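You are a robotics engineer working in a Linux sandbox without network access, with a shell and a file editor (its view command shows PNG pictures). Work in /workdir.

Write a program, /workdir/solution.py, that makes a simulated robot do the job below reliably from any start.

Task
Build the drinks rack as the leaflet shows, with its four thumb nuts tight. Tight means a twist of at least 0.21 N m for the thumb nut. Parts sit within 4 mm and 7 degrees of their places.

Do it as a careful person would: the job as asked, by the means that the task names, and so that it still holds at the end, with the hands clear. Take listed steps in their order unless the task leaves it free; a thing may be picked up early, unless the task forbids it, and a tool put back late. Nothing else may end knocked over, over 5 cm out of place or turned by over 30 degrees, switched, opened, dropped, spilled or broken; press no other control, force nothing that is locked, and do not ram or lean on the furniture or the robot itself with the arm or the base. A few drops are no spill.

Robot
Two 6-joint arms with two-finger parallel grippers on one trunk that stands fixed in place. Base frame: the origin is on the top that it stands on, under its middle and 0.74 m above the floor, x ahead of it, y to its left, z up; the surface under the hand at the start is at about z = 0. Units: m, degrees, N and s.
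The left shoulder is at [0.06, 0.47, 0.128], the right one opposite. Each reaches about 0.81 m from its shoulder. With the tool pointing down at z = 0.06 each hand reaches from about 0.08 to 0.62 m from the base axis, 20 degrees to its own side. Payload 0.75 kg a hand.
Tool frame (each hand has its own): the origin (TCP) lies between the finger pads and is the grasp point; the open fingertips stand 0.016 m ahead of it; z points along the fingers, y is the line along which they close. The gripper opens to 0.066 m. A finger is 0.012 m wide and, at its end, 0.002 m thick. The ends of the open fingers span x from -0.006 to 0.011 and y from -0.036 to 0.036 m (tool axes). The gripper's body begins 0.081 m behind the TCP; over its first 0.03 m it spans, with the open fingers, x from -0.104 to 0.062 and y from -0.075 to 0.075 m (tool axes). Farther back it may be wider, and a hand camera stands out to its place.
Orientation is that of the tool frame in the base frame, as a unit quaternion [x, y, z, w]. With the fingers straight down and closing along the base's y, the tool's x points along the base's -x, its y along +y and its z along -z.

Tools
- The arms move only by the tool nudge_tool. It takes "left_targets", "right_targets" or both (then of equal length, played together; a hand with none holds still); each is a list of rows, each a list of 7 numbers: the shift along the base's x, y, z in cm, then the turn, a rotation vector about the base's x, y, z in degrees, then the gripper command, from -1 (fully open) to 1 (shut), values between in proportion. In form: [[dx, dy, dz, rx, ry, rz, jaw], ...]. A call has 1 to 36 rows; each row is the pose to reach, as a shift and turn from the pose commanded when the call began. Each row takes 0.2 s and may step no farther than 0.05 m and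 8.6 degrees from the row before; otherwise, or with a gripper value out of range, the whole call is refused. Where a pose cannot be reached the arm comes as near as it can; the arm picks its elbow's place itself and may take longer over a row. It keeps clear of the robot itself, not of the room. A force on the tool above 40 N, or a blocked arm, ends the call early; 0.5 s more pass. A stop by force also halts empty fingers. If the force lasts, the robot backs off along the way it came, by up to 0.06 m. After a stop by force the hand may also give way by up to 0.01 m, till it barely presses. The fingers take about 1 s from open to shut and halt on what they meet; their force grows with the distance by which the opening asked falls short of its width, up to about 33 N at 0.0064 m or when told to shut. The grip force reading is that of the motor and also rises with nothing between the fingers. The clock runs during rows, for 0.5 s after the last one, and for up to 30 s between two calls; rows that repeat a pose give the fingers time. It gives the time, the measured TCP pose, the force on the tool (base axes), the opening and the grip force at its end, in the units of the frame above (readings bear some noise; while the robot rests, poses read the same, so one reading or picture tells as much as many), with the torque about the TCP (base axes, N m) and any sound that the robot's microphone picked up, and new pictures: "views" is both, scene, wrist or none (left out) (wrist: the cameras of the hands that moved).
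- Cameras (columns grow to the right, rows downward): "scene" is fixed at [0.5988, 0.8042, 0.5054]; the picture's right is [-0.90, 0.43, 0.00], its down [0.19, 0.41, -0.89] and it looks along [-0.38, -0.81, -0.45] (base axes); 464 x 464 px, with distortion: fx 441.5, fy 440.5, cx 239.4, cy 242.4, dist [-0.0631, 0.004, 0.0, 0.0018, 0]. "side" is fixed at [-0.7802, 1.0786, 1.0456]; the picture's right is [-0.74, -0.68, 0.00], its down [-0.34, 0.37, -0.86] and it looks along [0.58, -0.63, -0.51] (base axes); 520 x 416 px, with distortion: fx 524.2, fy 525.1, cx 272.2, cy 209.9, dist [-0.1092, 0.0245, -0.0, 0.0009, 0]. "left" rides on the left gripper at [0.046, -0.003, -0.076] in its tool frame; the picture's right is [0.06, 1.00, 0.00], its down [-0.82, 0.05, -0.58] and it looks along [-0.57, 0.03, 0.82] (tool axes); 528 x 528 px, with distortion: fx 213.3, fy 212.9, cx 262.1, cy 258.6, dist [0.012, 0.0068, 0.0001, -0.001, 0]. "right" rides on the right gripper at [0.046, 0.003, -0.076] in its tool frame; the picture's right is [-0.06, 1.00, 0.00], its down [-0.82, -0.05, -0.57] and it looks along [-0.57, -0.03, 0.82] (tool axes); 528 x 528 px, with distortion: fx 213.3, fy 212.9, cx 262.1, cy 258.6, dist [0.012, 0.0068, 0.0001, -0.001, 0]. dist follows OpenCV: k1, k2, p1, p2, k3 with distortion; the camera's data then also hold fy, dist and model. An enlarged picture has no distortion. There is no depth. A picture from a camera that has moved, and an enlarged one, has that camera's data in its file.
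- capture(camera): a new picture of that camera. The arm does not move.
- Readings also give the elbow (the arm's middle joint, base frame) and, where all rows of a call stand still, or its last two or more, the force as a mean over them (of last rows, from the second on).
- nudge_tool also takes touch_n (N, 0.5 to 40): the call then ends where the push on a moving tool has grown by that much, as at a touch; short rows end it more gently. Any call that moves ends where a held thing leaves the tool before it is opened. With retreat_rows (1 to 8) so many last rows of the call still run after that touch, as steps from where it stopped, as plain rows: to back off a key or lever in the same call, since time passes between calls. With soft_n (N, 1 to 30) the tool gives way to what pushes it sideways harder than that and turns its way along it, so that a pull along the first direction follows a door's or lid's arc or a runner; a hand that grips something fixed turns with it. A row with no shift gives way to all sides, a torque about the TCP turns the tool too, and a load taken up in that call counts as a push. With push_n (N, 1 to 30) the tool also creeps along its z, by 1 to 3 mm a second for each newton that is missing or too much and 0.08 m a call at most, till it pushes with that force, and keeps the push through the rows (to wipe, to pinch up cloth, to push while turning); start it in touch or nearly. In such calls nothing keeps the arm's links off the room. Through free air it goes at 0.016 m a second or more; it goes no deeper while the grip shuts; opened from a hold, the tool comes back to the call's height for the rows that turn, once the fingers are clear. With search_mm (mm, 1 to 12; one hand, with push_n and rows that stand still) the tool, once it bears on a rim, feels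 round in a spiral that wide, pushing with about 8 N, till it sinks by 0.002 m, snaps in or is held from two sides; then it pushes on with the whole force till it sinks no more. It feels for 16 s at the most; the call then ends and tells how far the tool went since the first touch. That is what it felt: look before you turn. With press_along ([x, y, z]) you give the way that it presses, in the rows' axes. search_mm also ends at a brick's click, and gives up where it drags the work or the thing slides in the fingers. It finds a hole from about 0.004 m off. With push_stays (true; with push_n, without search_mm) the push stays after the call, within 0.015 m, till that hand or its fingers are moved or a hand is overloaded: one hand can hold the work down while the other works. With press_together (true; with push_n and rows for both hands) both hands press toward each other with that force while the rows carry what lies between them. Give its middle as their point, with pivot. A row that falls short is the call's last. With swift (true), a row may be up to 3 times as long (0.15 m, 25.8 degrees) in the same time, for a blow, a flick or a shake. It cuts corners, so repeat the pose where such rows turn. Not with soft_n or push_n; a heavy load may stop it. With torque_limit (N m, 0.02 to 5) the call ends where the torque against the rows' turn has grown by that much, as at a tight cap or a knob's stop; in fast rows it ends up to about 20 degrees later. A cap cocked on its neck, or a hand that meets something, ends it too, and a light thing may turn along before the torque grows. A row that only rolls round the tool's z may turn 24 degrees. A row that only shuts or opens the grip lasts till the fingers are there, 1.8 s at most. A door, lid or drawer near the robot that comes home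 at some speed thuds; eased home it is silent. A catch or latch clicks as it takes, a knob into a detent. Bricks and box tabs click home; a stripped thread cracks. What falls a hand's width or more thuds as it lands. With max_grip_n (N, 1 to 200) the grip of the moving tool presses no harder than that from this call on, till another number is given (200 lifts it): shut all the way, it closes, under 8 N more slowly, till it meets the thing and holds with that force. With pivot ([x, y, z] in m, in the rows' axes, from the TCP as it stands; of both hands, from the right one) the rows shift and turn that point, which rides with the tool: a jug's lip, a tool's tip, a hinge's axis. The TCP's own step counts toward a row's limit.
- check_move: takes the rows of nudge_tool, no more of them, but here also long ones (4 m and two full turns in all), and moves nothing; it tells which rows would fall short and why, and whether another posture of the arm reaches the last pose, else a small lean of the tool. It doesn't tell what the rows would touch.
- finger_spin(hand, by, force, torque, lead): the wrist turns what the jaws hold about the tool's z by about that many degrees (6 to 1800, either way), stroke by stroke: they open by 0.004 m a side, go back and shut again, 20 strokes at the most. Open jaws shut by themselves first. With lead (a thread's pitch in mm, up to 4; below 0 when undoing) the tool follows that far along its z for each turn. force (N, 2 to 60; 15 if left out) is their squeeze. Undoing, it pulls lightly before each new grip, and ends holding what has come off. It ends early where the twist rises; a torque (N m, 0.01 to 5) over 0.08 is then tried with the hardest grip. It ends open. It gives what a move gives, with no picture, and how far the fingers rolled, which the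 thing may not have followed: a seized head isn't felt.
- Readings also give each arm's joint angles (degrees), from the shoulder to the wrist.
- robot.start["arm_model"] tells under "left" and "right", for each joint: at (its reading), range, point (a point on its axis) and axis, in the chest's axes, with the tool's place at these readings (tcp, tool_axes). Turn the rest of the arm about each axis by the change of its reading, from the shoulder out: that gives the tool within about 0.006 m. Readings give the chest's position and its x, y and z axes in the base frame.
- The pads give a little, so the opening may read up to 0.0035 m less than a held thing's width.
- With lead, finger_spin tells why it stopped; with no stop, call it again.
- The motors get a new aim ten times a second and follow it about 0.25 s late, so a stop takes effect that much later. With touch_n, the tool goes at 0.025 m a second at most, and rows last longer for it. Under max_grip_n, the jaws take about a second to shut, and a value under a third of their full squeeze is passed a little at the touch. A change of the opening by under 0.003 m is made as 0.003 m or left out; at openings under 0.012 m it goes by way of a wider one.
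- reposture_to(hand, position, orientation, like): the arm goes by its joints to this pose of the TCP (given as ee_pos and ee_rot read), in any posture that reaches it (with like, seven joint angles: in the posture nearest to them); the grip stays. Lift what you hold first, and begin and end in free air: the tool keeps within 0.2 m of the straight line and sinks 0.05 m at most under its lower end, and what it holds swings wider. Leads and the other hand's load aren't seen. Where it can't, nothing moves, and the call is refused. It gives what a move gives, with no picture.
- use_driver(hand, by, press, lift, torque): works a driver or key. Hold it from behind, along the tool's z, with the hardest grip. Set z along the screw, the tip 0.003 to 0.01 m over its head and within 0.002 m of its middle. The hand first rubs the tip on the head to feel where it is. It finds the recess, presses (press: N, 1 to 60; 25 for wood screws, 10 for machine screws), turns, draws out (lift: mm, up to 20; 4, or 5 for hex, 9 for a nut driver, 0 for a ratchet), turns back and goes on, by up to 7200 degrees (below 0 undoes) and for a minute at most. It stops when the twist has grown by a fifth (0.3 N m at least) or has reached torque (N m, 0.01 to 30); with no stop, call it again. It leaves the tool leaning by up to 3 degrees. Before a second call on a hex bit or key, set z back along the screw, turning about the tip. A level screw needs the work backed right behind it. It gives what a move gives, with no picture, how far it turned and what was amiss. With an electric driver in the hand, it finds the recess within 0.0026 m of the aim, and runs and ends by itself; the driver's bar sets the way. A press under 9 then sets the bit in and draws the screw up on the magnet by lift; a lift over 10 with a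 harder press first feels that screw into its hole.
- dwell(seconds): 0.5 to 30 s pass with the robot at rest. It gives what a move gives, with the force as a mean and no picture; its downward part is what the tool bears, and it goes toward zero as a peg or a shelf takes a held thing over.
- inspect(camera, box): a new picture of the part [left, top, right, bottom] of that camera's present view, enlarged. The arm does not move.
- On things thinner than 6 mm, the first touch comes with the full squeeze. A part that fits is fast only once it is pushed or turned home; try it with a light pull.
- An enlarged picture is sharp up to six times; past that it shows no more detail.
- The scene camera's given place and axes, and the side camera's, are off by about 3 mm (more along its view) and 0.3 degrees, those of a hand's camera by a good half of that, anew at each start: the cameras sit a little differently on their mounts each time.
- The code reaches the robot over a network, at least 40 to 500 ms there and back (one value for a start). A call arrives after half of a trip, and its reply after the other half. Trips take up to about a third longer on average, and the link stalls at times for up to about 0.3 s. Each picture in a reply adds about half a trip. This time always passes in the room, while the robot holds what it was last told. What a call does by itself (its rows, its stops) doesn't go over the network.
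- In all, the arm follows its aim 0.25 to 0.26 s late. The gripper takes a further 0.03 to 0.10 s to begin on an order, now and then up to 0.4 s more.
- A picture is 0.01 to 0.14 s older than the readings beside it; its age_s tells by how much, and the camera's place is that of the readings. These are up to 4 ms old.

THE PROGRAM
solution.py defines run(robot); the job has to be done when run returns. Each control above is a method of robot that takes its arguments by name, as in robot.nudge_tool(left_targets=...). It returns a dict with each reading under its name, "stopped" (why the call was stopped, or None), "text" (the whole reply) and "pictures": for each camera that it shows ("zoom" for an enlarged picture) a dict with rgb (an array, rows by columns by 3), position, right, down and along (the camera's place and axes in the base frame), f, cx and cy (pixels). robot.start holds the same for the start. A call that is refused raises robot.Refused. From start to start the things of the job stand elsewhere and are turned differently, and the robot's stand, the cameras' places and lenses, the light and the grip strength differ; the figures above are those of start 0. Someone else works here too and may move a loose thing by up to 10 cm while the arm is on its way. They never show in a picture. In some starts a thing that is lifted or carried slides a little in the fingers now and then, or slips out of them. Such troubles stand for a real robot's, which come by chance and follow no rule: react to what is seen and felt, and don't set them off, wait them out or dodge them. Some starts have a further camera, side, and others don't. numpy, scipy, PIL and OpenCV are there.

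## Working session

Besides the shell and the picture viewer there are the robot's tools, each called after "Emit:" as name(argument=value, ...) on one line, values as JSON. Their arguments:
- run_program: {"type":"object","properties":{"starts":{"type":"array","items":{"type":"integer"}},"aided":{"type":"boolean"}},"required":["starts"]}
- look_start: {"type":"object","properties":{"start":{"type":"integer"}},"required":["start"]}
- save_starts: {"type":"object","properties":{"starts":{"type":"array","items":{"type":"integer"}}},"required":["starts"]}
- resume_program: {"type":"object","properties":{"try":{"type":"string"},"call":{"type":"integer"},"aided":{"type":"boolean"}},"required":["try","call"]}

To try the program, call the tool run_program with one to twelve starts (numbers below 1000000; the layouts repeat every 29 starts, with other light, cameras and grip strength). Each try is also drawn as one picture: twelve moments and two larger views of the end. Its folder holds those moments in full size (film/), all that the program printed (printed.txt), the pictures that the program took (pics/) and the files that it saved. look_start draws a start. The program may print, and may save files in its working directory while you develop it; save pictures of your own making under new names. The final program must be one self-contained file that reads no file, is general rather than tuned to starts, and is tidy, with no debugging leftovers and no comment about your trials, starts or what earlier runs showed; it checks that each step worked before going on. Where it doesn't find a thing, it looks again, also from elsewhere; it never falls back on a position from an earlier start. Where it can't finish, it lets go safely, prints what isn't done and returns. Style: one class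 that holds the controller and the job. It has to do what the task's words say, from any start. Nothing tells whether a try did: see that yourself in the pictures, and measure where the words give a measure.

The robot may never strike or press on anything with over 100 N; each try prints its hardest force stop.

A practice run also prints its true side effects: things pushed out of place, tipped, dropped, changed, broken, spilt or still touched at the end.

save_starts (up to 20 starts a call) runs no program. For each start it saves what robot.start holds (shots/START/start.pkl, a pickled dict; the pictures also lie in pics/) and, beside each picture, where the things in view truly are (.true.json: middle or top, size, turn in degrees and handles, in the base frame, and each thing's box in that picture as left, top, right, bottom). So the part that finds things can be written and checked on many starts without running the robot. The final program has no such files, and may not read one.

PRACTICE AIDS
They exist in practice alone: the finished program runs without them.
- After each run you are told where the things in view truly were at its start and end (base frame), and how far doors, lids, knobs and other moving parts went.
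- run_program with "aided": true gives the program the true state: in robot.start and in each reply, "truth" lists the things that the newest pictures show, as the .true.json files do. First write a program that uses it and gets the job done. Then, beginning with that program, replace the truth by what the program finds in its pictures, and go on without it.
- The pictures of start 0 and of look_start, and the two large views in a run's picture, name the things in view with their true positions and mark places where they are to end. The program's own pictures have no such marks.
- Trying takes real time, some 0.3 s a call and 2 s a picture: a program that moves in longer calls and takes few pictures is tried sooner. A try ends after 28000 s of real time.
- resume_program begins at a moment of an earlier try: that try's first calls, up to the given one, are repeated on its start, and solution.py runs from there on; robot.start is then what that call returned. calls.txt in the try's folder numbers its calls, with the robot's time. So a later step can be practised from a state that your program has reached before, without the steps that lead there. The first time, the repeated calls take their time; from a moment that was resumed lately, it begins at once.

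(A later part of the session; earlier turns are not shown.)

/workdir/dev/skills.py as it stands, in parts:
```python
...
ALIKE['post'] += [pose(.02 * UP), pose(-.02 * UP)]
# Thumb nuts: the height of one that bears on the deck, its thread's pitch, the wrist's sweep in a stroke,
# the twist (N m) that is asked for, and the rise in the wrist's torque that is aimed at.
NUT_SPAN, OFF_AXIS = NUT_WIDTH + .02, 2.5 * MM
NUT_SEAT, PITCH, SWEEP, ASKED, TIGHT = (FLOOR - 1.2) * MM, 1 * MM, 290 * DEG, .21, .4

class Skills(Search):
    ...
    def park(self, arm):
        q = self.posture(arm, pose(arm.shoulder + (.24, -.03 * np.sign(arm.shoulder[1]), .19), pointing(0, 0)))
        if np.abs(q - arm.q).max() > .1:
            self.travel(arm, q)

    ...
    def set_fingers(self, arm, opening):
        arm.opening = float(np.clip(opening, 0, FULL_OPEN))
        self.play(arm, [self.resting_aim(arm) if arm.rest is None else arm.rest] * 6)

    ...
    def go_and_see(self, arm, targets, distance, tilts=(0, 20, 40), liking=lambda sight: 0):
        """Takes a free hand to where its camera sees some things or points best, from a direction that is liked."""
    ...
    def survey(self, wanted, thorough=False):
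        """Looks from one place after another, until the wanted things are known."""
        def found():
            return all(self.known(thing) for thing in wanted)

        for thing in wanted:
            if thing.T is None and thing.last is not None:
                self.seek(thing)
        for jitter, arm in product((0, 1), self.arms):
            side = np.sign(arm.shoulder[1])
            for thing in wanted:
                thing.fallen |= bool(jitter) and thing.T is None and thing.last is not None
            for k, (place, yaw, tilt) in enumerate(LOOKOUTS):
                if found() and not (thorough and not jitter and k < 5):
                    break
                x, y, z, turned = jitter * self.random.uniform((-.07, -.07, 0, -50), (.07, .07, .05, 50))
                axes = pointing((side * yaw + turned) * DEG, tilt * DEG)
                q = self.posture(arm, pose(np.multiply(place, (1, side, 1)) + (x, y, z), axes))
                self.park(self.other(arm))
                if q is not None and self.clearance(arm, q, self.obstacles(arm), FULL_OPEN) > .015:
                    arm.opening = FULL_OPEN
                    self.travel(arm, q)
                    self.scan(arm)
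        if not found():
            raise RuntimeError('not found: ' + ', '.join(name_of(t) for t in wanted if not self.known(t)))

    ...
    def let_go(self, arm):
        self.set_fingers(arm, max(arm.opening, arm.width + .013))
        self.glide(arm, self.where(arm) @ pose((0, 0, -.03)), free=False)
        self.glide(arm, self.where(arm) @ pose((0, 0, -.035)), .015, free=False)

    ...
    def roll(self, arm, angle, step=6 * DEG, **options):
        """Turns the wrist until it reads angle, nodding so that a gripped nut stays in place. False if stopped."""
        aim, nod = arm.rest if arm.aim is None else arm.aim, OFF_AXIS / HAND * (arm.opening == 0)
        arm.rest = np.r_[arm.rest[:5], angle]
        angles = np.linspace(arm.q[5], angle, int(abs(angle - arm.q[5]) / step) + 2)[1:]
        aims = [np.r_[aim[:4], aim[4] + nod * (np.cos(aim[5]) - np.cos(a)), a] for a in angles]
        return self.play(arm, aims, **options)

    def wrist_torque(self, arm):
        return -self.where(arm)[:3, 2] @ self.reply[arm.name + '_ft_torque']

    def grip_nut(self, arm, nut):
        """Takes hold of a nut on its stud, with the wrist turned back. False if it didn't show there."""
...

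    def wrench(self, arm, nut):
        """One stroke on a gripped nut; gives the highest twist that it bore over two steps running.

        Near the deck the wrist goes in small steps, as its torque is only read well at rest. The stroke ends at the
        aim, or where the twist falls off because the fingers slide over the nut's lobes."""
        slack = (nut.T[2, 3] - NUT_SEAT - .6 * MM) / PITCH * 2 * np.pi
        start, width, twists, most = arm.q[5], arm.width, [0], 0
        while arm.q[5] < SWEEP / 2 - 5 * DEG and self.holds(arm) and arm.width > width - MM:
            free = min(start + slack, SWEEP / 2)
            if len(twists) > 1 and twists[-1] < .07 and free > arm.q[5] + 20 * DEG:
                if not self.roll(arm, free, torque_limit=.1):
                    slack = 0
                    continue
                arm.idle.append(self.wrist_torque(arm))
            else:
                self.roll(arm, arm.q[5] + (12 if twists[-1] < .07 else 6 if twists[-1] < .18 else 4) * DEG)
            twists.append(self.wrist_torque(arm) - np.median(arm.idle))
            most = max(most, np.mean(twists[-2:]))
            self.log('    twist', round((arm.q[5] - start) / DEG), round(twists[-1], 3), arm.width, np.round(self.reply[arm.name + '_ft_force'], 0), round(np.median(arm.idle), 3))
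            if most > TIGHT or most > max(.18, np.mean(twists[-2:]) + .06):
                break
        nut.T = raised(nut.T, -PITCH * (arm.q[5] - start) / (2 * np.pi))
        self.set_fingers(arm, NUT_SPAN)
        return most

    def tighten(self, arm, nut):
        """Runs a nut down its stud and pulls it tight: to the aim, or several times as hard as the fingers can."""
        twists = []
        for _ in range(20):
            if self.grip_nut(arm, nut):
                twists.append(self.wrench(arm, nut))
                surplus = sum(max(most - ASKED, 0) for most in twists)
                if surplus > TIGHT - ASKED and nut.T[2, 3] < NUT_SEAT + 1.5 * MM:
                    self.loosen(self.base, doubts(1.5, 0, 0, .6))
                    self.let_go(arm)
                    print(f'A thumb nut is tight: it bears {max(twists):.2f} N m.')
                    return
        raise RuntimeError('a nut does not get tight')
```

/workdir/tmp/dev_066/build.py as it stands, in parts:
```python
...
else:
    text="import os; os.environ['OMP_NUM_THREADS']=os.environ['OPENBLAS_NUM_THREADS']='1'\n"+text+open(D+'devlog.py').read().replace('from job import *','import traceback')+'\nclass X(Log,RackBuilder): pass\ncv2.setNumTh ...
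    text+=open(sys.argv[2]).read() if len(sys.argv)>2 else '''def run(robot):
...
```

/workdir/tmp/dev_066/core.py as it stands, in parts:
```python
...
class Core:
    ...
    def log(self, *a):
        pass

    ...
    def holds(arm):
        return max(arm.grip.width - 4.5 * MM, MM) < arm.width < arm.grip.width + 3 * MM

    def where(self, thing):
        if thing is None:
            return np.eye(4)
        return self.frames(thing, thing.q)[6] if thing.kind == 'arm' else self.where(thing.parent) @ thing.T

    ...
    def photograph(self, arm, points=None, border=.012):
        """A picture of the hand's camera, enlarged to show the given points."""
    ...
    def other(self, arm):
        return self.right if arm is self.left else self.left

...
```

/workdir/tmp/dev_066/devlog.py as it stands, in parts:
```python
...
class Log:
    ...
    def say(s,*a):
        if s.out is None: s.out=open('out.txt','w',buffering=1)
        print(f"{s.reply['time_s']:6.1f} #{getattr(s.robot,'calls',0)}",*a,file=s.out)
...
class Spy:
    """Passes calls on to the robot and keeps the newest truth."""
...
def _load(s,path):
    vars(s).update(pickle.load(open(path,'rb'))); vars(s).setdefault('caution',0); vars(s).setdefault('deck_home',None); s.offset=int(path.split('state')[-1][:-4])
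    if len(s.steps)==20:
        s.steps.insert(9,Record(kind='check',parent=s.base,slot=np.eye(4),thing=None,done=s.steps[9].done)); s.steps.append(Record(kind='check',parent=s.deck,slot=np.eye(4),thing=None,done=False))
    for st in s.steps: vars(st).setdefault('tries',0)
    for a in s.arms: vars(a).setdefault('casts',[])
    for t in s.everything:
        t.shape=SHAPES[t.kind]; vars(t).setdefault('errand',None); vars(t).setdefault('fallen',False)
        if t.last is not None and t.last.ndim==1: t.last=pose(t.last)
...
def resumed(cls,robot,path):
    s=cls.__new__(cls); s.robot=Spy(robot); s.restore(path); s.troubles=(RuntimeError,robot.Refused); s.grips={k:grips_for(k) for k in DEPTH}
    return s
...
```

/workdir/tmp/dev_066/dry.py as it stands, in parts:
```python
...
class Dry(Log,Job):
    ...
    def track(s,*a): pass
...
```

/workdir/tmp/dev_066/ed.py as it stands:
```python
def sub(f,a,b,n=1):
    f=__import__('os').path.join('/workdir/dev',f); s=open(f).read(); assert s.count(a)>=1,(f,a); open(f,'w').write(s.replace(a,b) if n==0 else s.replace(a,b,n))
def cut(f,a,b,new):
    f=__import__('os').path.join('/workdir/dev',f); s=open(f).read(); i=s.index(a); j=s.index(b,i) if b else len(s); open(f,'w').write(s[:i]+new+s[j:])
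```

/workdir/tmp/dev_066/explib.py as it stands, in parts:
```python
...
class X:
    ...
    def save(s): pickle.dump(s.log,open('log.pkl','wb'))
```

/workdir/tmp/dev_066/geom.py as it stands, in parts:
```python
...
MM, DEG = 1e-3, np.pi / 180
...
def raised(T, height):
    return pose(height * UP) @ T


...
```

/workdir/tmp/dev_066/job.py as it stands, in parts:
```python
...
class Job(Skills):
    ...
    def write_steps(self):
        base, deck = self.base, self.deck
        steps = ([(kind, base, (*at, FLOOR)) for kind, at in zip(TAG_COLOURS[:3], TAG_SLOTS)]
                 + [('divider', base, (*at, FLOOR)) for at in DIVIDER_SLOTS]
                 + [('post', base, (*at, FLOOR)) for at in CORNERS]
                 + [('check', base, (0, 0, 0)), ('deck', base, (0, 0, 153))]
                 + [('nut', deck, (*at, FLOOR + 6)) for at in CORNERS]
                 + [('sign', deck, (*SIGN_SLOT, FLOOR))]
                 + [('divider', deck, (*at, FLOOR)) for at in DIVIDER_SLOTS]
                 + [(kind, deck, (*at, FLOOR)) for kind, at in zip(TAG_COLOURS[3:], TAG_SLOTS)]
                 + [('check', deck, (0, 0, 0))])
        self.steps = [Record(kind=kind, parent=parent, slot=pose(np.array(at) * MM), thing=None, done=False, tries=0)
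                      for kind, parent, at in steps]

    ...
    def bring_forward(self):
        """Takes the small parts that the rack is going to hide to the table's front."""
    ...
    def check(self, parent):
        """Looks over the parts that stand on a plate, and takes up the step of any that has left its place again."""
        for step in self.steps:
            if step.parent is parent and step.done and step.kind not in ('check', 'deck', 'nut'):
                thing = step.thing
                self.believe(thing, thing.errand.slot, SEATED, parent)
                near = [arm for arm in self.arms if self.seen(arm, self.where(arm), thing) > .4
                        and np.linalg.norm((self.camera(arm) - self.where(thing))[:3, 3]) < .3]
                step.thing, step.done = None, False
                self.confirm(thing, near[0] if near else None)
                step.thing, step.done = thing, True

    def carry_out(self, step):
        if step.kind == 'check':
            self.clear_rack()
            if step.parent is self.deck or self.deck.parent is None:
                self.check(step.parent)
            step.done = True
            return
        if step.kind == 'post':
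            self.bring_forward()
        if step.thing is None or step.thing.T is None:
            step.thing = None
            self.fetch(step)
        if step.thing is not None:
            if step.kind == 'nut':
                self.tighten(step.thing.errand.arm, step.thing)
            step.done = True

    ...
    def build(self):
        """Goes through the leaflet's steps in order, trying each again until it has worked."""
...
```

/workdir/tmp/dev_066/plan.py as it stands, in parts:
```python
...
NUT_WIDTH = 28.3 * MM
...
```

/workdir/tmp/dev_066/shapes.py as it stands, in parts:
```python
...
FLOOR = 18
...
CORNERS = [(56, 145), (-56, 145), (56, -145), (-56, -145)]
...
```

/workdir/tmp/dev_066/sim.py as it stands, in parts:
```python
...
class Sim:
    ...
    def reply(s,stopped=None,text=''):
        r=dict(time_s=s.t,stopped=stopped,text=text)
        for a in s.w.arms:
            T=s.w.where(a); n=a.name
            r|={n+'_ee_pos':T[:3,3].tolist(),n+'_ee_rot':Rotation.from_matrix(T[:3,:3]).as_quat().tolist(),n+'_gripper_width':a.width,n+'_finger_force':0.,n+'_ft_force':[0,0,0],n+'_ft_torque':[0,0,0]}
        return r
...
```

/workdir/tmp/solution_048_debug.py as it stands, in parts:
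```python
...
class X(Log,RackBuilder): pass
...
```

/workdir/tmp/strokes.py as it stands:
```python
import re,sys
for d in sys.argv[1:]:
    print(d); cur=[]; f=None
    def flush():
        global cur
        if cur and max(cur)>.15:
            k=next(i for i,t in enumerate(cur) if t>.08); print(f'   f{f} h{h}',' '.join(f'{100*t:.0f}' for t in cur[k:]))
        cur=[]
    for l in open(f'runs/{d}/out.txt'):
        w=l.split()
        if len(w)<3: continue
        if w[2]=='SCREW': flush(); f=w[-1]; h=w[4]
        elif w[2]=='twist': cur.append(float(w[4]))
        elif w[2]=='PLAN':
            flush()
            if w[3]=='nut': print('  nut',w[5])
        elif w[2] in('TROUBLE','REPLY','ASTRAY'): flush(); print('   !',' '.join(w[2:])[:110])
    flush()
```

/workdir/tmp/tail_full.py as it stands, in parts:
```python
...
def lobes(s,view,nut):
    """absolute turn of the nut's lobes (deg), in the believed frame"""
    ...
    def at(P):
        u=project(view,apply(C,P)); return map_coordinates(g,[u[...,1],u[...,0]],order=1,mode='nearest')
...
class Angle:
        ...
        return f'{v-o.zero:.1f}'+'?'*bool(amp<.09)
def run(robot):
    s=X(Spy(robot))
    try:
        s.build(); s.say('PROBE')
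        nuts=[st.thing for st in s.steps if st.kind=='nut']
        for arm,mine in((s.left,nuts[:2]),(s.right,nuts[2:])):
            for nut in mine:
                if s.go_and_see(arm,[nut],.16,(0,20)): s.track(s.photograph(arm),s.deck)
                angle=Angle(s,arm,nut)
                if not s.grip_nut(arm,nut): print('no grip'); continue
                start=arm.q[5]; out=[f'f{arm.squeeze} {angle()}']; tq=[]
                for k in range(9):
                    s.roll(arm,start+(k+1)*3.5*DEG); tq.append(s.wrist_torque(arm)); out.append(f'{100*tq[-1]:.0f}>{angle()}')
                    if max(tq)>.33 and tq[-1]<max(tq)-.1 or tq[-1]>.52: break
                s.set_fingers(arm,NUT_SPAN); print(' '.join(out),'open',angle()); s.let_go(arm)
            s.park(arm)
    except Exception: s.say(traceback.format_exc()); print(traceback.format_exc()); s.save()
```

```bash
cd /workdir && python3 - <<'E'
s=open('tmp/tail_full.py').read()
head=s[:s.index('def run(robot):')]
head+='''def probe(s,which,steps=9):
    nuts=[st.thing for st in s.steps if st.kind=='nut']
    for k in which:
        nut=nuts[k]; arm=nut.errand.arm
        s.park(s.other(arm))
        if s.go_and_see(arm,[nut],.16,(0,20)): s.track(s.photograph(arm),s.deck)
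        angle=Angle(s,arm,nut)
        if not s.grip_nut(arm,nut): print('no grip'); continue
        start=arm.q[5]; out=[f'nut{k} h{nut.T[2,3]*1000-FLOOR:.2f} f{arm.squeeze} {angle()}']; tq=[]
        for j in range(steps):
            s.roll(arm,start+(j+1)*3.5*DEG); tq.append(s.wrist_torque(arm)); out.append(f'{100*tq[-1]:.0f}>{angle()}')
            if max(tq)>.33 and tq[-1]<max(tq)-.1 or tq[-1]>.52: break
        s.set_fingers(arm,NUT_SPAN); print(' '.join(out),'open',angle()); s.let_go(arm)
    for arm in s.arms: s.park(arm)
'''
open('tmp/probe_lib.py','w').write(head)
E
cat > tmp/mk.sh <<'E'
#!/bin/bash
# mk.sh statefile 'python statement'
cat /workdir/tmp/probe_lib.py > /workdir/tmp/tail_x.py
cat >> /workdir/tmp/tail_x.py <<F
def run(robot):
    s=resumed(X,robot,'/workdir/runs/$1')
    try: $2
    except Exception: s.say(traceback.format_exc()); print(traceback.format_exc()); s.save()
F
cd /workdir && python3 dev/build.py debug tmp/tail_x.py
E
chmod +x tmp/mk.sh; tmp/mk.sh 076_start256/state780.pkl 'probe(s,[1,0])'; grep -n "SAVED" runs/076_start256/out.txt | sed -n 10,16p; sed -n 778,782p runs/076_start256/calls.txt
```

```text
463: 560.0 #391 SAVED 391
509: 619.3 #431 SAVED 431
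610: 908.3 #612 SAVED 612
718:1178.3 #780 SAVED 780
828:1464.3 #944 SAVED 944
942:1764.3 #1115 SAVED 1115
982:1805.9 #1146 SAVED 1146
778 1175.7 s nudge_tool
779 1177.1 s nudge_tool
780 1178.3 s nudge_tool
781 1185.2 s nudge_tool
782 1185.2 s inspect
```

Emit:
resume_program(try="076_start256", call=780, aided=false)

```text
start 256: the program ran to its end; ended at 1226 s after 47 calls; force stops 0; side effects: none; picture: runs/077_start256/film.png
truly, at the start (base frame, m): upper deck middle [0.09, 0.261, 0.015], turned 172.0 degrees; rack post middle [0.445, -0.303, 0.091], turned -90.0 degrees; bay divider middle [0.245, -0.312, 0.033], turned -90.0 degrees; rack post middle [0.445, -0.361, 0.091], turned -90.0 degrees; bay divider middle [0.245, -0.364, 0.033], turned -90.0 degrees; rack post middle [0.445, -0.419, 0.091], turned -90.0 degrees; bay divider middle [0.245, -0.416, 0.033], turned -90.0 degrees; rack post middle [0.445, -0.477, 0.091], turned -90.0 degrees; bay divider middle [0.245, -0.468, 0.033], turned -90.0 degrees; red bay tag middle [0.424, -0.125, 0.015], turned -126.0 degrees; orange bay tag middle [0.311, 0.212, 0.015], turned -106.0 degrees; yellow bay tag middle [0.136, -0.168, 0.015], turned 150.0 degrees; green bay tag middle [0.31, 0.366, 0.015], turned -39.0 degrees; blue bay tag middle [0.45, -0.008, 0.015], turned 135.0 degrees; purple bay tag middle [0.126, -0.044, 0.015], turned -172.0 degrees; drinks sign middle [0.355, -0.39, 0.038], turned -90.0 degrees
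truly, at the end (base frame, m): upper deck middle [0.311, -0.064, 0.169], turned -90.0 degrees; rack post middle [0.254, -0.21, 0.101], turned 0.0 degrees; bay divider middle [0.245, -0.312, 0.033], turned -90.0 degrees; rack post middle [0.366, -0.21, 0.101], turned -90.0 degrees; bay divider middle [0.245, -0.364, 0.033], turned -90.0 degrees; rack post middle [0.255, 0.08, 0.101], turned -1.0 degrees; bay divider middle [0.312, -0.108, 0.043], turned -90.0 degrees; rack post middle [0.366, 0.08, 0.101], turned -2.0 degrees; bay divider middle [0.312, -0.022, 0.043], turned -90.0 degrees; red bay tag middle [0.112, -0.005, 0.015], turned -91.0 degrees; orange bay tag middle [0.311, 0.212, 0.015], turned -106.0 degrees; yellow bay tag middle [0.136, -0.168, 0.015], turned 150.0 degrees; green bay tag middle [0.247, 0.021, 0.033], turned -90.0 degrees; purple bay tag middle [0.247, -0.151, 0.033], turned -90.0 degrees; drinks sign middle [0.355, -0.39, 0.038], turned -90.0 degrees; thumb nut middle [0.338, 0.296, 0.008], turned -151.0 degrees
nut1 h-1.51 f25.9 -0.0 40>1.0 40>1.3 29>1.7 open 1.6
nut0 h-1.20 f26.4 0.0 42>0.2 38>0.8 29>1.0 open 0.5
```

```bash
cd /workdir && tmp/mk.sh 076_start256/state944.pkl 'probe(s,[1,0,2])'
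```

```text
(no output)
```

Emit:
resume_program(try="076_start256", call=944, aided=false)

```text
start 256: the program ran to its end; ended at 1554 s after 73 calls; force stops 0; side effects: none; picture: runs/078_start256/film.png
truly, at the start (base frame, m): upper deck middle [0.09, 0.261, 0.015], turned 172.0 degrees; rack post middle [0.445, -0.303, 0.091], turned -90.0 degrees; bay divider middle [0.245, -0.312, 0.033], turned -90.0 degrees; rack post middle [0.445, -0.361, 0.091], turned -90.0 degrees; bay divider middle [0.245, -0.364, 0.033], turned -90.0 degrees; rack post middle [0.445, -0.419, 0.091], turned -90.0 degrees; bay divider middle [0.245, -0.416, 0.033], turned -90.0 degrees; rack post middle [0.445, -0.477, 0.091], turned -90.0 degrees; bay divider middle [0.245, -0.468, 0.033], turned -90.0 degrees; red bay tag middle [0.424, -0.125, 0.015], turned -126.0 degrees; orange bay tag middle [0.311, 0.212, 0.015], turned -106.0 degrees; yellow bay tag middle [0.136, -0.168, 0.015], turned 150.0 degrees; green bay tag middle [0.31, 0.366, 0.015], turned -39.0 degrees; blue bay tag middle [0.45, -0.008, 0.015], turned 135.0 degrees; purple bay tag middle [0.126, -0.044, 0.015], turned -172.0 degrees; drinks sign middle [0.355, -0.39, 0.038], turned -90.0 degrees
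truly, at the end (base frame, m): upper deck middle [0.311, -0.064, 0.169], turned -90.0 degrees; rack post middle [0.254, -0.21, 0.101], turned 0.0 degrees; bay divider middle [0.245, -0.312, 0.033], turned -90.0 degrees; rack post middle [0.366, -0.21, 0.101], turned -92.0 degrees; bay divider middle [0.245, -0.364, 0.033], turned -90.0 degrees; rack post middle [0.255, 0.08, 0.101], turned 0.0 degrees; bay divider middle [0.312, -0.108, 0.043], turned -90.0 degrees; rack post middle [0.366, 0.08, 0.101], turned -1.0 degrees; bay divider middle [0.312, -0.022, 0.043], turned -90.0 degrees; red bay tag middle [0.112, -0.005, 0.015], turned -91.0 degrees; orange bay tag middle [0.311, 0.212, 0.015], turned -106.0 degrees; yellow bay tag middle [0.136, -0.168, 0.015], turned 150.0 degrees; green bay tag middle [0.247, 0.021, 0.033], turned -91.0 degrees; blue bay tag middle [0.247, -0.064, 0.033], turned 90.0 degrees; purple bay tag middle [0.247, -0.151, 0.033], turned -90.0 degrees; drinks sign middle [0.355, -0.39, 0.038], turned -90.0 degrees
nut1 h-1.33 f26.0 -0.0 45>2.9 44>5.9 39>7.7 33>7.4 open 7.7
nut0 h-1.34 f25.8 -0.0 47>0.3 34>0.5 open 0.4
nut2 h-1.40 f25.5 0.0 15>0.3 12>-0.3 29>-0.2 46>-0.0 40>0.5 30>0.6 open 0.5
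```

```bash
cd /workdir && tmp/mk.sh 076_start256/state1115.pkl 'probe(s,[1,0,2,3])'; sed -n 828,942p runs/076_start256/out.txt | cut -c1-200 | grep -v " twist " 
```

```text
1464.3 #944 SAVED 944
1464.3 #944 PLAN nut left left tilt 0 0.028 6.2 True [231.18 466.49  -0.03] [140.  60.   0.]
1472.4 #947   pic200 left nut score 0.96 n 140 surprise 0.7 [ 0.98 -0.1   0.25 -0.1  -0.8   1.15] 
1474.4 #949   pic201 left nut score 0.03 n 146 surprise 0.4 [-0.65  0.72  0.5   0.    0.33 -0.48] REJECT
1474.4 #949 TROUBLE the nut is not where it was
1480.9 #954   pic202 left base score 0.82 n 713 surprise 1.4 [-1.63  2.81  0.14 -0.11  0.07 -0.26] 
1480.9 #954   pic202 left tray score 0.83 n 172 surprise 0.8 [ 1.82  0.24  0.46  0.01  0.25 -0.33] 
1480.9 #955   pic203 left nut score 0.93 n 83 surprise 0.8 [-0.5  -0.19  0.3  -0.03 -0.1   0.08] 
1480.9 #955   pic203 left nut score 0.93 n 83 surprise 0.8 [-0.5  -0.19  0.3  -0.03 -0.1   0.08] 
1480.9 #955 FOUND nut [179.19 406.36  -0.13]
1480.9 #955 PLAN nut left left tilt 0 0.028 6.3 True [179.19 406.36  -0.13] [140.  60.   0.]
1486.0 #957   pic204 left nut score 0.81 n 140 surprise 0.6 [ 0.08  0.17  0.28 -0.17  1.07 -1.35] 
1488.0 #959   pic205 left nut score 0.83 n 146 surprise 0.8 [-0.16  0.06  0.38 -0.22 -0.01  0.24] 
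1490.9 #962   lined up [0.9  0.06 1.08 0.07 0.23 0.24]
1493.5 #964   gripped 0.0268 25.9 [-0.47 -0.53 -0.84 -0.33  0.12  0.2 ]
1495.7 #967   pic206 left nut score 0.88 n 176 surprise 0.3 [ 0.06  0.31 -0.23 -0.56 -0.11  0.17] 
1495.7 #967   in hand [-0.38  0.05 -1.21 -0.04 -0.57  0.2 ]
1507.6 #970   pic207 left nut score 0.81 n 176 surprise 0.2 [ 0.01 -0.02 -0.27  0.42 -0.07  0.14] 
1507.6 #970   in hand [-0.23  0.05 -1.43 -0.03 -0.15  0.35]
1510.4 #971   entered [-2.29  0.25 -0.04 -0.3   0.25  0.16] [0.1, -0.1, 1.7]
1511.9 #972   seated [-1.58  0.02 -1.4  -0.13  0.23  0.06] [-1.5, 2.2, 3.2]
1511.9 #973   pic208 left nut score 0.82 n 175 surprise 0.1 [-0.01  0.01 -0.07 -0.   -0.06  0.05] 
1511.9 #973   in hand [-0.2   0.05 -1.49 -0.02 -0.16  0.42]
1511.9 #973   short [-0.67  0.34 -1.47  0.04  0.21 -0.09]
1516.5 #977   pic209 left nut score 0.84 n 148 surprise 1.3 [-0.3  -1.36  0.5  -0.32  0.33  0.51] 
1516.5 #977   placed [-0.4  -0.06 -0.96  0.46 -0.51 -0.22]
1516.5 #977 PLAN nut right right tilt 0 0.028 0.0 False [140.    60.33  -0.96] [ 254.12 -204.24  177.82]
1529.8 #980   pic210 right nut score 0.79 n 144 surprise 1.2 [ 0.9  -0.06  0.73 -0.2  -1.46  2.05] 
1531.8 #982   pic211 right nut score 0.77 n 146 surprise 0.7 [-0.5   0.02  0.17 -0.11  1.52 -1.85] 
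1534.6 #985   lined up [-0.08 -0.16 -0.59 -0.09  0.1   0.01]
1537.2 #987   gripped 0.0264 26.1 [-4.09 -1.44 -0.67 -0.37 -0.15  0.42]
1539.2 #990   pic212 right nut score 0.83 n 181 surprise 0.6 [-0.09 -0.98 -0.87 -0.94  0.28 -0.17] 
1539.2 #990   in hand [-0.08 -0.02 -0.78 -0.07 -1.31 -0.29]
1548.5 #993   pic213 right base score 0.73 n 331 surprise 1.0 [ 0.05  1.14  0.27 -0.04 -0.06  0.06] 
1548.5 #993   pic213 right deck score 0.77 n 257 surprise 0.7 [ 0.    0.07 -0.21  0.    0.   -0.04] 
1548.5 #994   pic214 right nut score 0.91 n 181 surprise 0.3 [-0.06 -0.01 -0.23  0.33 -0.    0.02] 
1548.5 #994   in hand [ 0.05 -0.04 -0.96 -0.1  -0.98 -0.27]
1551.9 #997   lined up [-0.15  0.67  0.57  0.21  0.05 -0.09]
1553.1 #998   entered [-0.27  0.31 -1.78 -0.16 -0.04  0.14] [1.0, -0.1, 4.2]
1554.5 #999   seated [-0.22  0.25 -1.59  0.09  0.23 -0.12] [0.7, 1.2, -0.5]
1554.5 #1000   pic215 right base score 0.75 n 337 surprise 1.3 [-0.24  0.52 -0.16  0.01 -0.    0.1 ] 
1554.5 #1000   pic215 right deck score 0.84 n 309 surprise 1.7 [-0.26  0.27  0.07  0.04  0.04 -0.06] 
1554.5 #1001   pic216 right nut score 0.85 n 181 surprise 0.2 [ 0.02 -0.04 -0.1  -0.24  0.08 -0.06] 
1554.5 #1001   in hand [ 0.14 -0.03 -1.02 -0.11 -1.22 -0.36]
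1554.5 #1001   short [-0.63  0.26 -1.4   0.33  0.01 -0.09]
1559.6 #1005   pic217 right base score 0.62 n 566 surprise 1.5 [-0.02  0.07 -0.23 -0.05 -0.14  0.02] 
1559.6 #1005   pic217 right deck score 0.59 n 513 surprise 1.5 [ 0.14 -0.04 -0.21 -0.04 -0.08  0.08] REJECT
1559.6 #1005   pic217 right nut score 0.93 n 148 surprise 1.7 [ 0.58 -0.97  1.35 -0.54  0.47 -0.43] 
1559.6 #1005   placed [ 0.05 -0.56 -1.44 -0.11  0.54  0.63]
1566.8 #1008   pic218 right nut score 0.82 n 200 surprise 1.4 [-0.75 -0.18  0.53 -0.68 -0.08  0.11] 
1569.4 #1011   lined up [-0.24  0.41 -0.94 -0.03  0.03  0.02]
1572.6 #1013   SCREW height 4.23 miss [ 0.    0.43 -1.62  0.23 -0.17 -0.01] 0.0266 25.8
1591.9 #1021   pic219 right nut score 0.85 n 200 surprise 1.5 [-0.97  0.54 -0.04 -0.45  0.2   0.26] 
1594.5 #1024   lined up [-0.19  0.24  0.14 -0.15  0.    0.33]
1597.7 #1026   SCREW height 3.68 miss [ 0.37  0.05  0.25  0.13 -0.29 -0.15] 0.0268 26.3
1616.2 #1033   pic220 right nut score 0.86 n 200 surprise 1.1 [-0.4   0.03 -0.19 -0.25  0.36  0.39] 
1618.6 #1034   SCREW height 3.0 miss [ 0.56 -1.36 -1.23 -0.25 -0.02  0.27] 0.0264 26.1
1637.2 #1041   pic221 right nut score 0.83 n 200 surprise 0.5 [0.26 0.24 0.13 0.01 0.17 0.01] 
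1640.0 #1044   lined up [-0.19  0.18 -0.39 -0.07  0.26 -0.09]
1641.8 #1045   SCREW height 2.23 miss [ 0.73  0.06 -0.73 -0.16  0.13 -0.09] 0.0268 26.0
1660.4 #1052   pic222 right nut score 0.81 n 201 surprise 1.1 [-0.52 -0.44 -0.54 -0.26 -0.14 -0.14] 
1663.1 #1055   lined up [-0.52  0.96 -0.47 -0.04  0.04  0.14]
1665.0 #1056   SCREW height 1.56 miss [ 0.92 -0.42 -1.08 -0.14  0.01 -0.  ] 0.0268 26.0
1683.8 #1063   pic223 right nut score 0.80 n 200 surprise 0.5 [ 0.13 -0.    0.12  0.27 -0.03  0.  ] 
1686.2 #1064   SCREW height 0.68 miss [ 1.03 -0.1  -0.41 -0.02 -0.08 -0.22] 0.0264 25.8
1705.0 #1071   pic224 right nut score 0.83 n 200 surprise 0.5 [-0.07 -0.15 -0.15 -0.15  0.16  0.12] 
1707.3 #1072   SCREW height -0.1 miss [ 0.54 -0.87 -0.41 -0.16  0.13 -0.09] 0.0268 25.9
1734.0 #1089   pic225 right nut score 0.82 n 200 surprise 0.8 [ 0.38  0.31  0.05 -0.01 -0.25 -0.15] 
1736.4 #1090   SCREW height -0.8 miss [ 0.22 -0.38 -0.29 -0.05  0.15 -0.3 ] 0.0268 26.2
1764.3 #1115 SAVED 1115
```

Emit:
resume_program(try="076_start256", call=1115, aided=false)

```text
start 256: the program ran to its end; ended at 1884 s after 116 calls; force stops 0; side effects: none; picture: runs/079_start256/film.png
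truly, at the start (base frame, m): upper deck middle [0.09, 0.261, 0.015], turned 172.0 degrees; rack post middle [0.445, -0.303, 0.091], turned -90.0 degrees; bay divider middle [0.245, -0.312, 0.033], turned -90.0 degrees; rack post middle [0.445, -0.361, 0.091], turned -90.0 degrees; bay divider middle [0.245, -0.364, 0.033], turned -90.0 degrees; rack post middle [0.445, -0.419, 0.091], turned -90.0 degrees; bay divider middle [0.245, -0.416, 0.033], turned -90.0 degrees; rack post middle [0.445, -0.477, 0.091], turned -90.0 degrees; bay divider middle [0.245, -0.468, 0.033], turned -90.0 degrees; red bay tag middle [0.424, -0.125, 0.015], turned -126.0 degrees; orange bay tag middle [0.311, 0.212, 0.015], turned -106.0 degrees; yellow bay tag middle [0.136, -0.168, 0.015], turned 150.0 degrees; green bay tag middle [0.31, 0.366, 0.015], turned -39.0 degrees; blue bay tag middle [0.45, -0.008, 0.015], turned 135.0 degrees; purple bay tag middle [0.126, -0.044, 0.015], turned -172.0 degrees; drinks sign middle [0.355, -0.39, 0.038], turned -90.0 degrees
truly, at the end (base frame, m): upper deck middle [0.311, -0.064, 0.169], turned -90.0 degrees; rack post middle [0.254, -0.209, 0.101], turned -2.0 degrees; bay divider middle [0.245, -0.312, 0.033], turned -90.0 degrees; rack post middle [0.366, -0.21, 0.101], turned -92.0 degrees; bay divider middle [0.245, -0.364, 0.033], turned -90.0 degrees; rack post middle [0.255, 0.08, 0.101], turned 0.0 degrees; bay divider middle [0.312, -0.108, 0.043], turned -90.0 degrees; rack post middle [0.366, 0.08, 0.101], turned -1.0 degrees; bay divider middle [0.312, -0.022, 0.043], turned -90.0 degrees; red bay tag middle [0.112, -0.005, 0.015], turned -91.0 degrees; orange bay tag middle [0.311, 0.212, 0.015], turned -106.0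 degrees; yellow bay tag middle [0.136, -0.168, 0.015], turned 150.0 degrees; green bay tag middle [0.247, 0.022, 0.033], turned -91.0 degrees; blue bay tag middle [0.247, -0.064, 0.033], turned 90.0 degrees; purple bay tag middle [0.247, -0.151, 0.033], turned -90.0 degrees; drinks sign middle [0.355, -0.39, 0.038], turned -90.0 degrees
nut1 h-1.37 f25.8 0.0 29>2.9 31>6.4 35>9.5 41>12.9 40>15.8 35>15.9 27>16.0 open 16.1
nut0 h-1.21 f26.2 -0.0 38>0.2 36>0.0 28>0.5 open 0.5
nut2 h-1.48 f26.3 0.0 16>0.0 17>0.0 32>0.1 40>0.2 44>2.0 37>1.9 32>2.4 open 2.2
nut3 h-1.57 f26.0 0.0 23>0.1 13>0.2 13>0.2 29>0.4 42>0.8 40>2.1 44>3.7 42>4.3 35>4.5 open 4.2
```

```bash
cd /workdir/dev && python3 - <<'E'
from ed import sub
s=open('skills.py').read()
a=s.index("    def wrench(self, arm, nut):"); b=s.index("    def tighten(self, arm, nut):")
new='''    def wrench(self, arm, nut):
        """One stroke on a gripped nut; gives the highest twist that it bore over two steps running.

        Near the deck the wrist goes in small steps, as its torque is only read well at rest. The stroke ends at the
        aim, or where the twist falls off because the fingers have slid over one of the nut's lobes."""
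        slack = (nut.T[2, 3] - NUT_SEAT - .6 * MM) / PITCH * 2 * np.pi
        start, width, twists, most = arm.q[5], arm.width, [0], 0
        while arm.q[5] < SWEEP / 2 - 5 * DEG and self.holds(arm) and arm.width > width - MM:
            free = min(start + slack, SWEEP / 2)
            loose = twists[-1] < .07 and most < .18 and (slack > 0 or arm.q[5] > start + LOBE)
            if loose and len(twists) > 1 and free > arm.q[5] + 20 * DEG:
                if not self.roll(arm, free, torque_limit=.1):
                    slack = 0
                    continue
                arm.idle.append(self.wrist_torque(arm))
            else:
                self.roll(arm, arm.q[5] + (12 if loose else 4) * DEG)
            twists.append(self.wrist_torque(arm) - np.median(arm.idle))
            most = max(most, np.mean(twists[-2:]))
            self.log('    twist', round((arm.q[5] - start) / DEG), round(twists[-1], 3), arm.width, np.round(self.reply[arm.name + '_ft_force'], 0), round(np.median(arm.idle), 3))
            if most > TIGHT or most > max(.18, np.mean(twists[-2:]) + .06) and arm.q[5] > start + LOBE:
                break
        nut.T = raised(nut.T, -PITCH * (arm.q[5] - start) / (2 * np.pi))
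        self.set_fingers(arm, NUT_SPAN)
        return most

'''
s=s[:a]+new+s[b:]
open('skills.py','w').write(s)
sub('skills.py','''        twists = []
        for _ in range(20):
''','''        self.park(self.other(arm))
        if np.linalg.norm((self.where(arm) - self.where(nut))[:3, 3]) > .1:
            if self.go_and_see(arm, [nut], .16, (0, 20)):
                self.track(self.photograph(arm), self.deck)
        twists = []
        for _ in range(20):
''')
sub('skills.py','''# Thumb nuts: the height of one that bears on the deck, its thread's pitch, the wrist's sweep in a stroke,
# the twist (N m) that is asked for, and the rise in the wrist's torque that is aimed at.
NUT_SPAN, OFF_AXIS = NUT_WIDTH + .02, 2.5 * MM
''','''# Thumb nuts: the fingers' span round one, how far the pads are off the wrist's axis, a turn that passes a lobe,
# the height of one that bears on the deck, its thread's pitch, the wrist's sweep in a stroke, the twist (N m) that
# is asked for, and the rise in the wrist's torque that is aimed at.
NUT_SPAN, OFF_AXIS, LOBE = NUT_WIDTH + .02, 2.5 * MM, 29 * DEG
''')
sub('job.py','''for at in CORNERS]
                 + [('sign', deck,''','''for at in CORNERS]
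                 + [('second round', deck, (0, 0, 0)), ('sign', deck,''')
sub('job.py','''step.done and step.kind not in ('check', 'deck', 'nut'):''','''step.done and step.thing is not None and step.kind not in ('deck', 'nut'):''')
sub('job.py','''        if step.kind == 'post':
            self.bring_forward()
''','''        if step.kind == 'second round':
            # Each nut pulls the deck down and so eases its neighbours: all are gone over once more.
            for earlier in self.steps:
                earlier.done &= earlier.kind != 'nut'
            step.done = True
            return
        if step.kind == 'post':
            self.bring_forward()
''')
sub('devlog.py','''    for st in s.steps: vars(st).setdefault('tries',0)''','''    if len(s.steps)==22: s.steps.insert(15,Record(kind='second round',parent=s.deck,slot=np.eye(4),thing=None,done=s.steps[15].done))
    for st in s.steps: vars(st).setdefault('tries',0)''')
E
cd /workdir; grep -n "kind" dev/job.py | head -40; grep -n "steps" dev/plan.py dev/search.py dev/skills.py dev/core.py
```

```text
9:        for kind, places in (('divider', TRAY_DIVIDERS), ('post', TRAY_POSTS), ('sign', [(0, 0)])):
11:                self.new_thing(kind, pose(np.r_[at, 8] * MM), doubts(.5, .1, .3, .5), self.tray)
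12:        for kind in TAG_COLOURS + ('nut',) * 4:
13:            self.new_thing(kind)
21:        steps = ([(kind, base, (*at, FLOOR)) for kind, at in zip(TAG_COLOURS[:3], TAG_SLOTS)]
28:                 + [(kind, deck, (*at, FLOOR)) for kind, at in zip(TAG_COLOURS[3:], TAG_SLOTS)]
30:        self.steps = [Record(kind=kind, parent=parent, slot=pose(np.array(at) * MM), thing=None, done=False, tries=0)
31:                      for kind, parent, at in steps]
34:        turns = TURNS.get(step.kind, 2)
37:    def spare(self, kinds):
39:                if thing.kind in kinds and not any(thing is step.thing for step in self.steps)]
43:        self.log('PLAN', thing.kind, plan.take.arm.name, plan.put.arm.name, 'tilt', plan.take.grip.tilt, round(plan.take.grip.width, 3), round(plan.cost, 1), parent is None, self.where(thing)[:3, 3] * 1000, plan.place[:3, 3] * 1000)
51:            if parent is not None and thing.kind in ('divider', 'sign'):
62:            self.log('  TOP', card.kind, top * 1000)
63:            if abs(top[FACES[card.kind]]) < 2 * MM:
65:            self.log('STRAIGHTEN', card.kind)
89:        spare = self.spare([step.kind])
120:        return self.on_rack(thing) or thing.parent is None and (thing.kind not in SMALL or thing.T[2, 2] < .9)
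127:            seats = self.goals(next(step for step in self.steps if step.kind == 'deck'))
138:            if step.parent is parent and step.done and step.thing is not None and step.kind not in ('deck', 'nut'):
148:        if step.kind == 'check':
154:        if step.kind == 'second round':
157:                earlier.done &= earlier.kind != 'nut'
160:        if step.kind == 'post':
166:            if step.kind == 'nut':
193:            if step.kind == 'check' and self.deck.fallen:
218:        left = [f'{name_of(step)} on the {step.parent.kind}' for step in self.steps if not step.done]
dev/search.py:185:            steps = self.random.normal(size=(len(best), 6)) * spread * self.random.random((len(best), 6)) ** 2
dev/search.py:186:            steps[::brood] = 0
dev/search.py:187:            places = places[best] + np.einsum('nij,nj->ni', axes[best], steps[:, :3] * (.3 * size + .5 * half))
dev/search.py:188:            turns = steps[:, 3:] * .4 / np.sqrt(1 - (half / size) ** 2).clip(.3)
dev/skills.py:70:        """Nears T from the side of back in short steps, so that no joint turns round, until it ends in line."""
dev/skills.py:570:        """One stroke on a gripped nut; gives the highest twist that it bore over two steps running.
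dev/skills.py:572:        Near the deck the wrist goes in small steps, as its torque is only read well at rest. The stroke ends at the
dev/core.py:303:                steps = np.array([np.r_[(b - a)[:3, 3], turn_of(b @ inverse(a))] for a, b in zip(poses, poses[1:])])
dev/core.py:304:                size = max(np.linalg.norm(steps[:, :3], axis=1).max() / .045,
dev/core.py:305:                           np.linalg.norm(steps[:, 3:], axis=1).max() / widest)
```

```bash
cd /workdir && cat >> tmp/probe_lib.py <<'E'
def round2(s):
    s.steps[15].done=False
    for st in s.steps[16:]: st.done=True
    s.build(); probe(s,[1,0,2,3])
E
tmp/mk.sh 076_start256/state1115.pkl 'round2(s)'
```

```text
(no output)
```

Emit:
resume_program(try="076_start256", call=1115, aided=false)

```text
start 256: the program ran to its end; ended at 2138 s after 323 calls; force stops 0; side effects: none; picture: runs/080_start256/film.png
truly, at the start (base frame, m): upper deck middle [0.09, 0.261, 0.015], turned 172.0 degrees; rack post middle [0.445, -0.303, 0.091], turned -90.0 degrees; bay divider middle [0.245, -0.312, 0.033], turned -90.0 degrees; rack post middle [0.445, -0.361, 0.091], turned -90.0 degrees; bay divider middle [0.245, -0.364, 0.033], turned -90.0 degrees; rack post middle [0.445, -0.419, 0.091], turned -90.0 degrees; bay divider middle [0.245, -0.416, 0.033], turned -90.0 degrees; rack post middle [0.445, -0.477, 0.091], turned -90.0 degrees; bay divider middle [0.245, -0.468, 0.033], turned -90.0 degrees; red bay tag middle [0.424, -0.125, 0.015], turned -126.0 degrees; orange bay tag middle [0.311, 0.212, 0.015], turned -106.0 degrees; yellow bay tag middle [0.136, -0.168, 0.015], turned 150.0 degrees; green bay tag middle [0.31, 0.366, 0.015], turned -39.0 degrees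; blue bay tag middle [0.45, -0.008, 0.015], turned 135.0 degrees; purple bay tag middle [0.126, -0.044, 0.015], turned -172.0 degrees; drinks sign middle [0.355, -0.39, 0.038], turned -90.0 degrees
truly, at the end (base frame, m): upper deck middle [0.311, -0.064, 0.169], turned -90.0 degrees; rack post middle [0.254, -0.209, 0.101], turned -2.0 degrees; bay divider middle [0.245, -0.312, 0.033], turned -90.0 degrees; rack post middle [0.366, -0.21, 0.101], turned -92.0 degrees; bay divider middle [0.245, -0.364, 0.033], turned -90.0 degrees; rack post middle [0.255, 0.08, 0.101], turned 0.0 degrees; bay divider middle [0.312, -0.108, 0.043], turned -90.0 degrees; rack post middle [0.366, 0.08, 0.101], turned -1.0 degrees; bay divider middle [0.312, -0.022, 0.043], turned -90.0 degrees; red bay tag middle [0.112, -0.005, 0.015], turned -91.0 degrees; orange bay tag middle [0.311, 0.212, 0.015], turned -106.0 degrees; yellow bay tag middle [0.136, -0.168, 0.015], turned 150.0 degrees; green bay tag middle [0.247, 0.022, 0.033], turned -91.0 degrees; blue bay tag middle [0.247, -0.064, 0.033], turned 90.0 degrees; purple bay tag middle [0.247, -0.151, 0.033], turned -90.0 degrees; drinks sign middle [0.355, -0.39, 0.038], turned -90.0 degrees
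A thumb nut is tight: it bears 0.32 N m.
A thumb nut is tight: it bears 0.34 N m.
A thumb nut is tight: it bears 0.37 N m.
A thumb nut is tight: it bears 0.39 N m.
The rack is built.
nut1 h-1.42 f26.3 -0.0 21>0.3 18>0.5 13>0.6 20>0.4 33>0.3 49>1.3 45>2.6 37>2.8 open 2.9
nut0 h-1.54 f26.2 0.0 46>0.7 34>0.3 open 0.6
nut2 h-1.65 f26.4 0.0 25>-0.1 18>-0.2 16>-0.0 33>-0.1 44>0.0 37>0.5 35>0.5 29>0.9 open 0.5
nut3 h-1.75 f26.4 0.0 32>-0.0 24>0.2 18>0.3 15>0.3 14>0.0 30>0.4 37>0.6 41>0.5 32>0.6 open 1.0
```

```bash
cd /workdir && python3 tmp/strokes.py 080_start256; cat tmp/probe_lib.py > tmp/tail_full.py; cat >> tmp/tail_full.py <<'E'
def run(robot):
    s=X(Spy(robot))
    try: s.build(); s.say('PROBE'); probe(s,[1,0,3,2])
    except Exception: s.say(traceback.format_exc()); print(traceback.format_exc()); s.save()
E
python3 dev/build.py debug tmp/tail_full.py
```

```text
080_start256
   f26.4 h-1.02 31 27 25 16 12 4 4 12 20
   f26.0 h-1.3 38 20 26 12 14 10 4 8 30
   f25.8 h-1.27 36 28 26 20 12 12 8 10 24
   f25.7 h-1.38 18 24 28 30 36 34 28 20 20 12
   f26.6 h-1.29 10 6 4 24 32 30 26 18 20
   f25.8 h-1.55 25 36 38 28 23 18 16 12
   f26.2 h-1.44 12 7 18 25 41 28 29 27 14 17
   f25.9 h-1.44 12 10 8 16 33 33 40 31 22 29
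   f25.5 h-1.49 21 18 14 6 17 22 37 40 30 25
```

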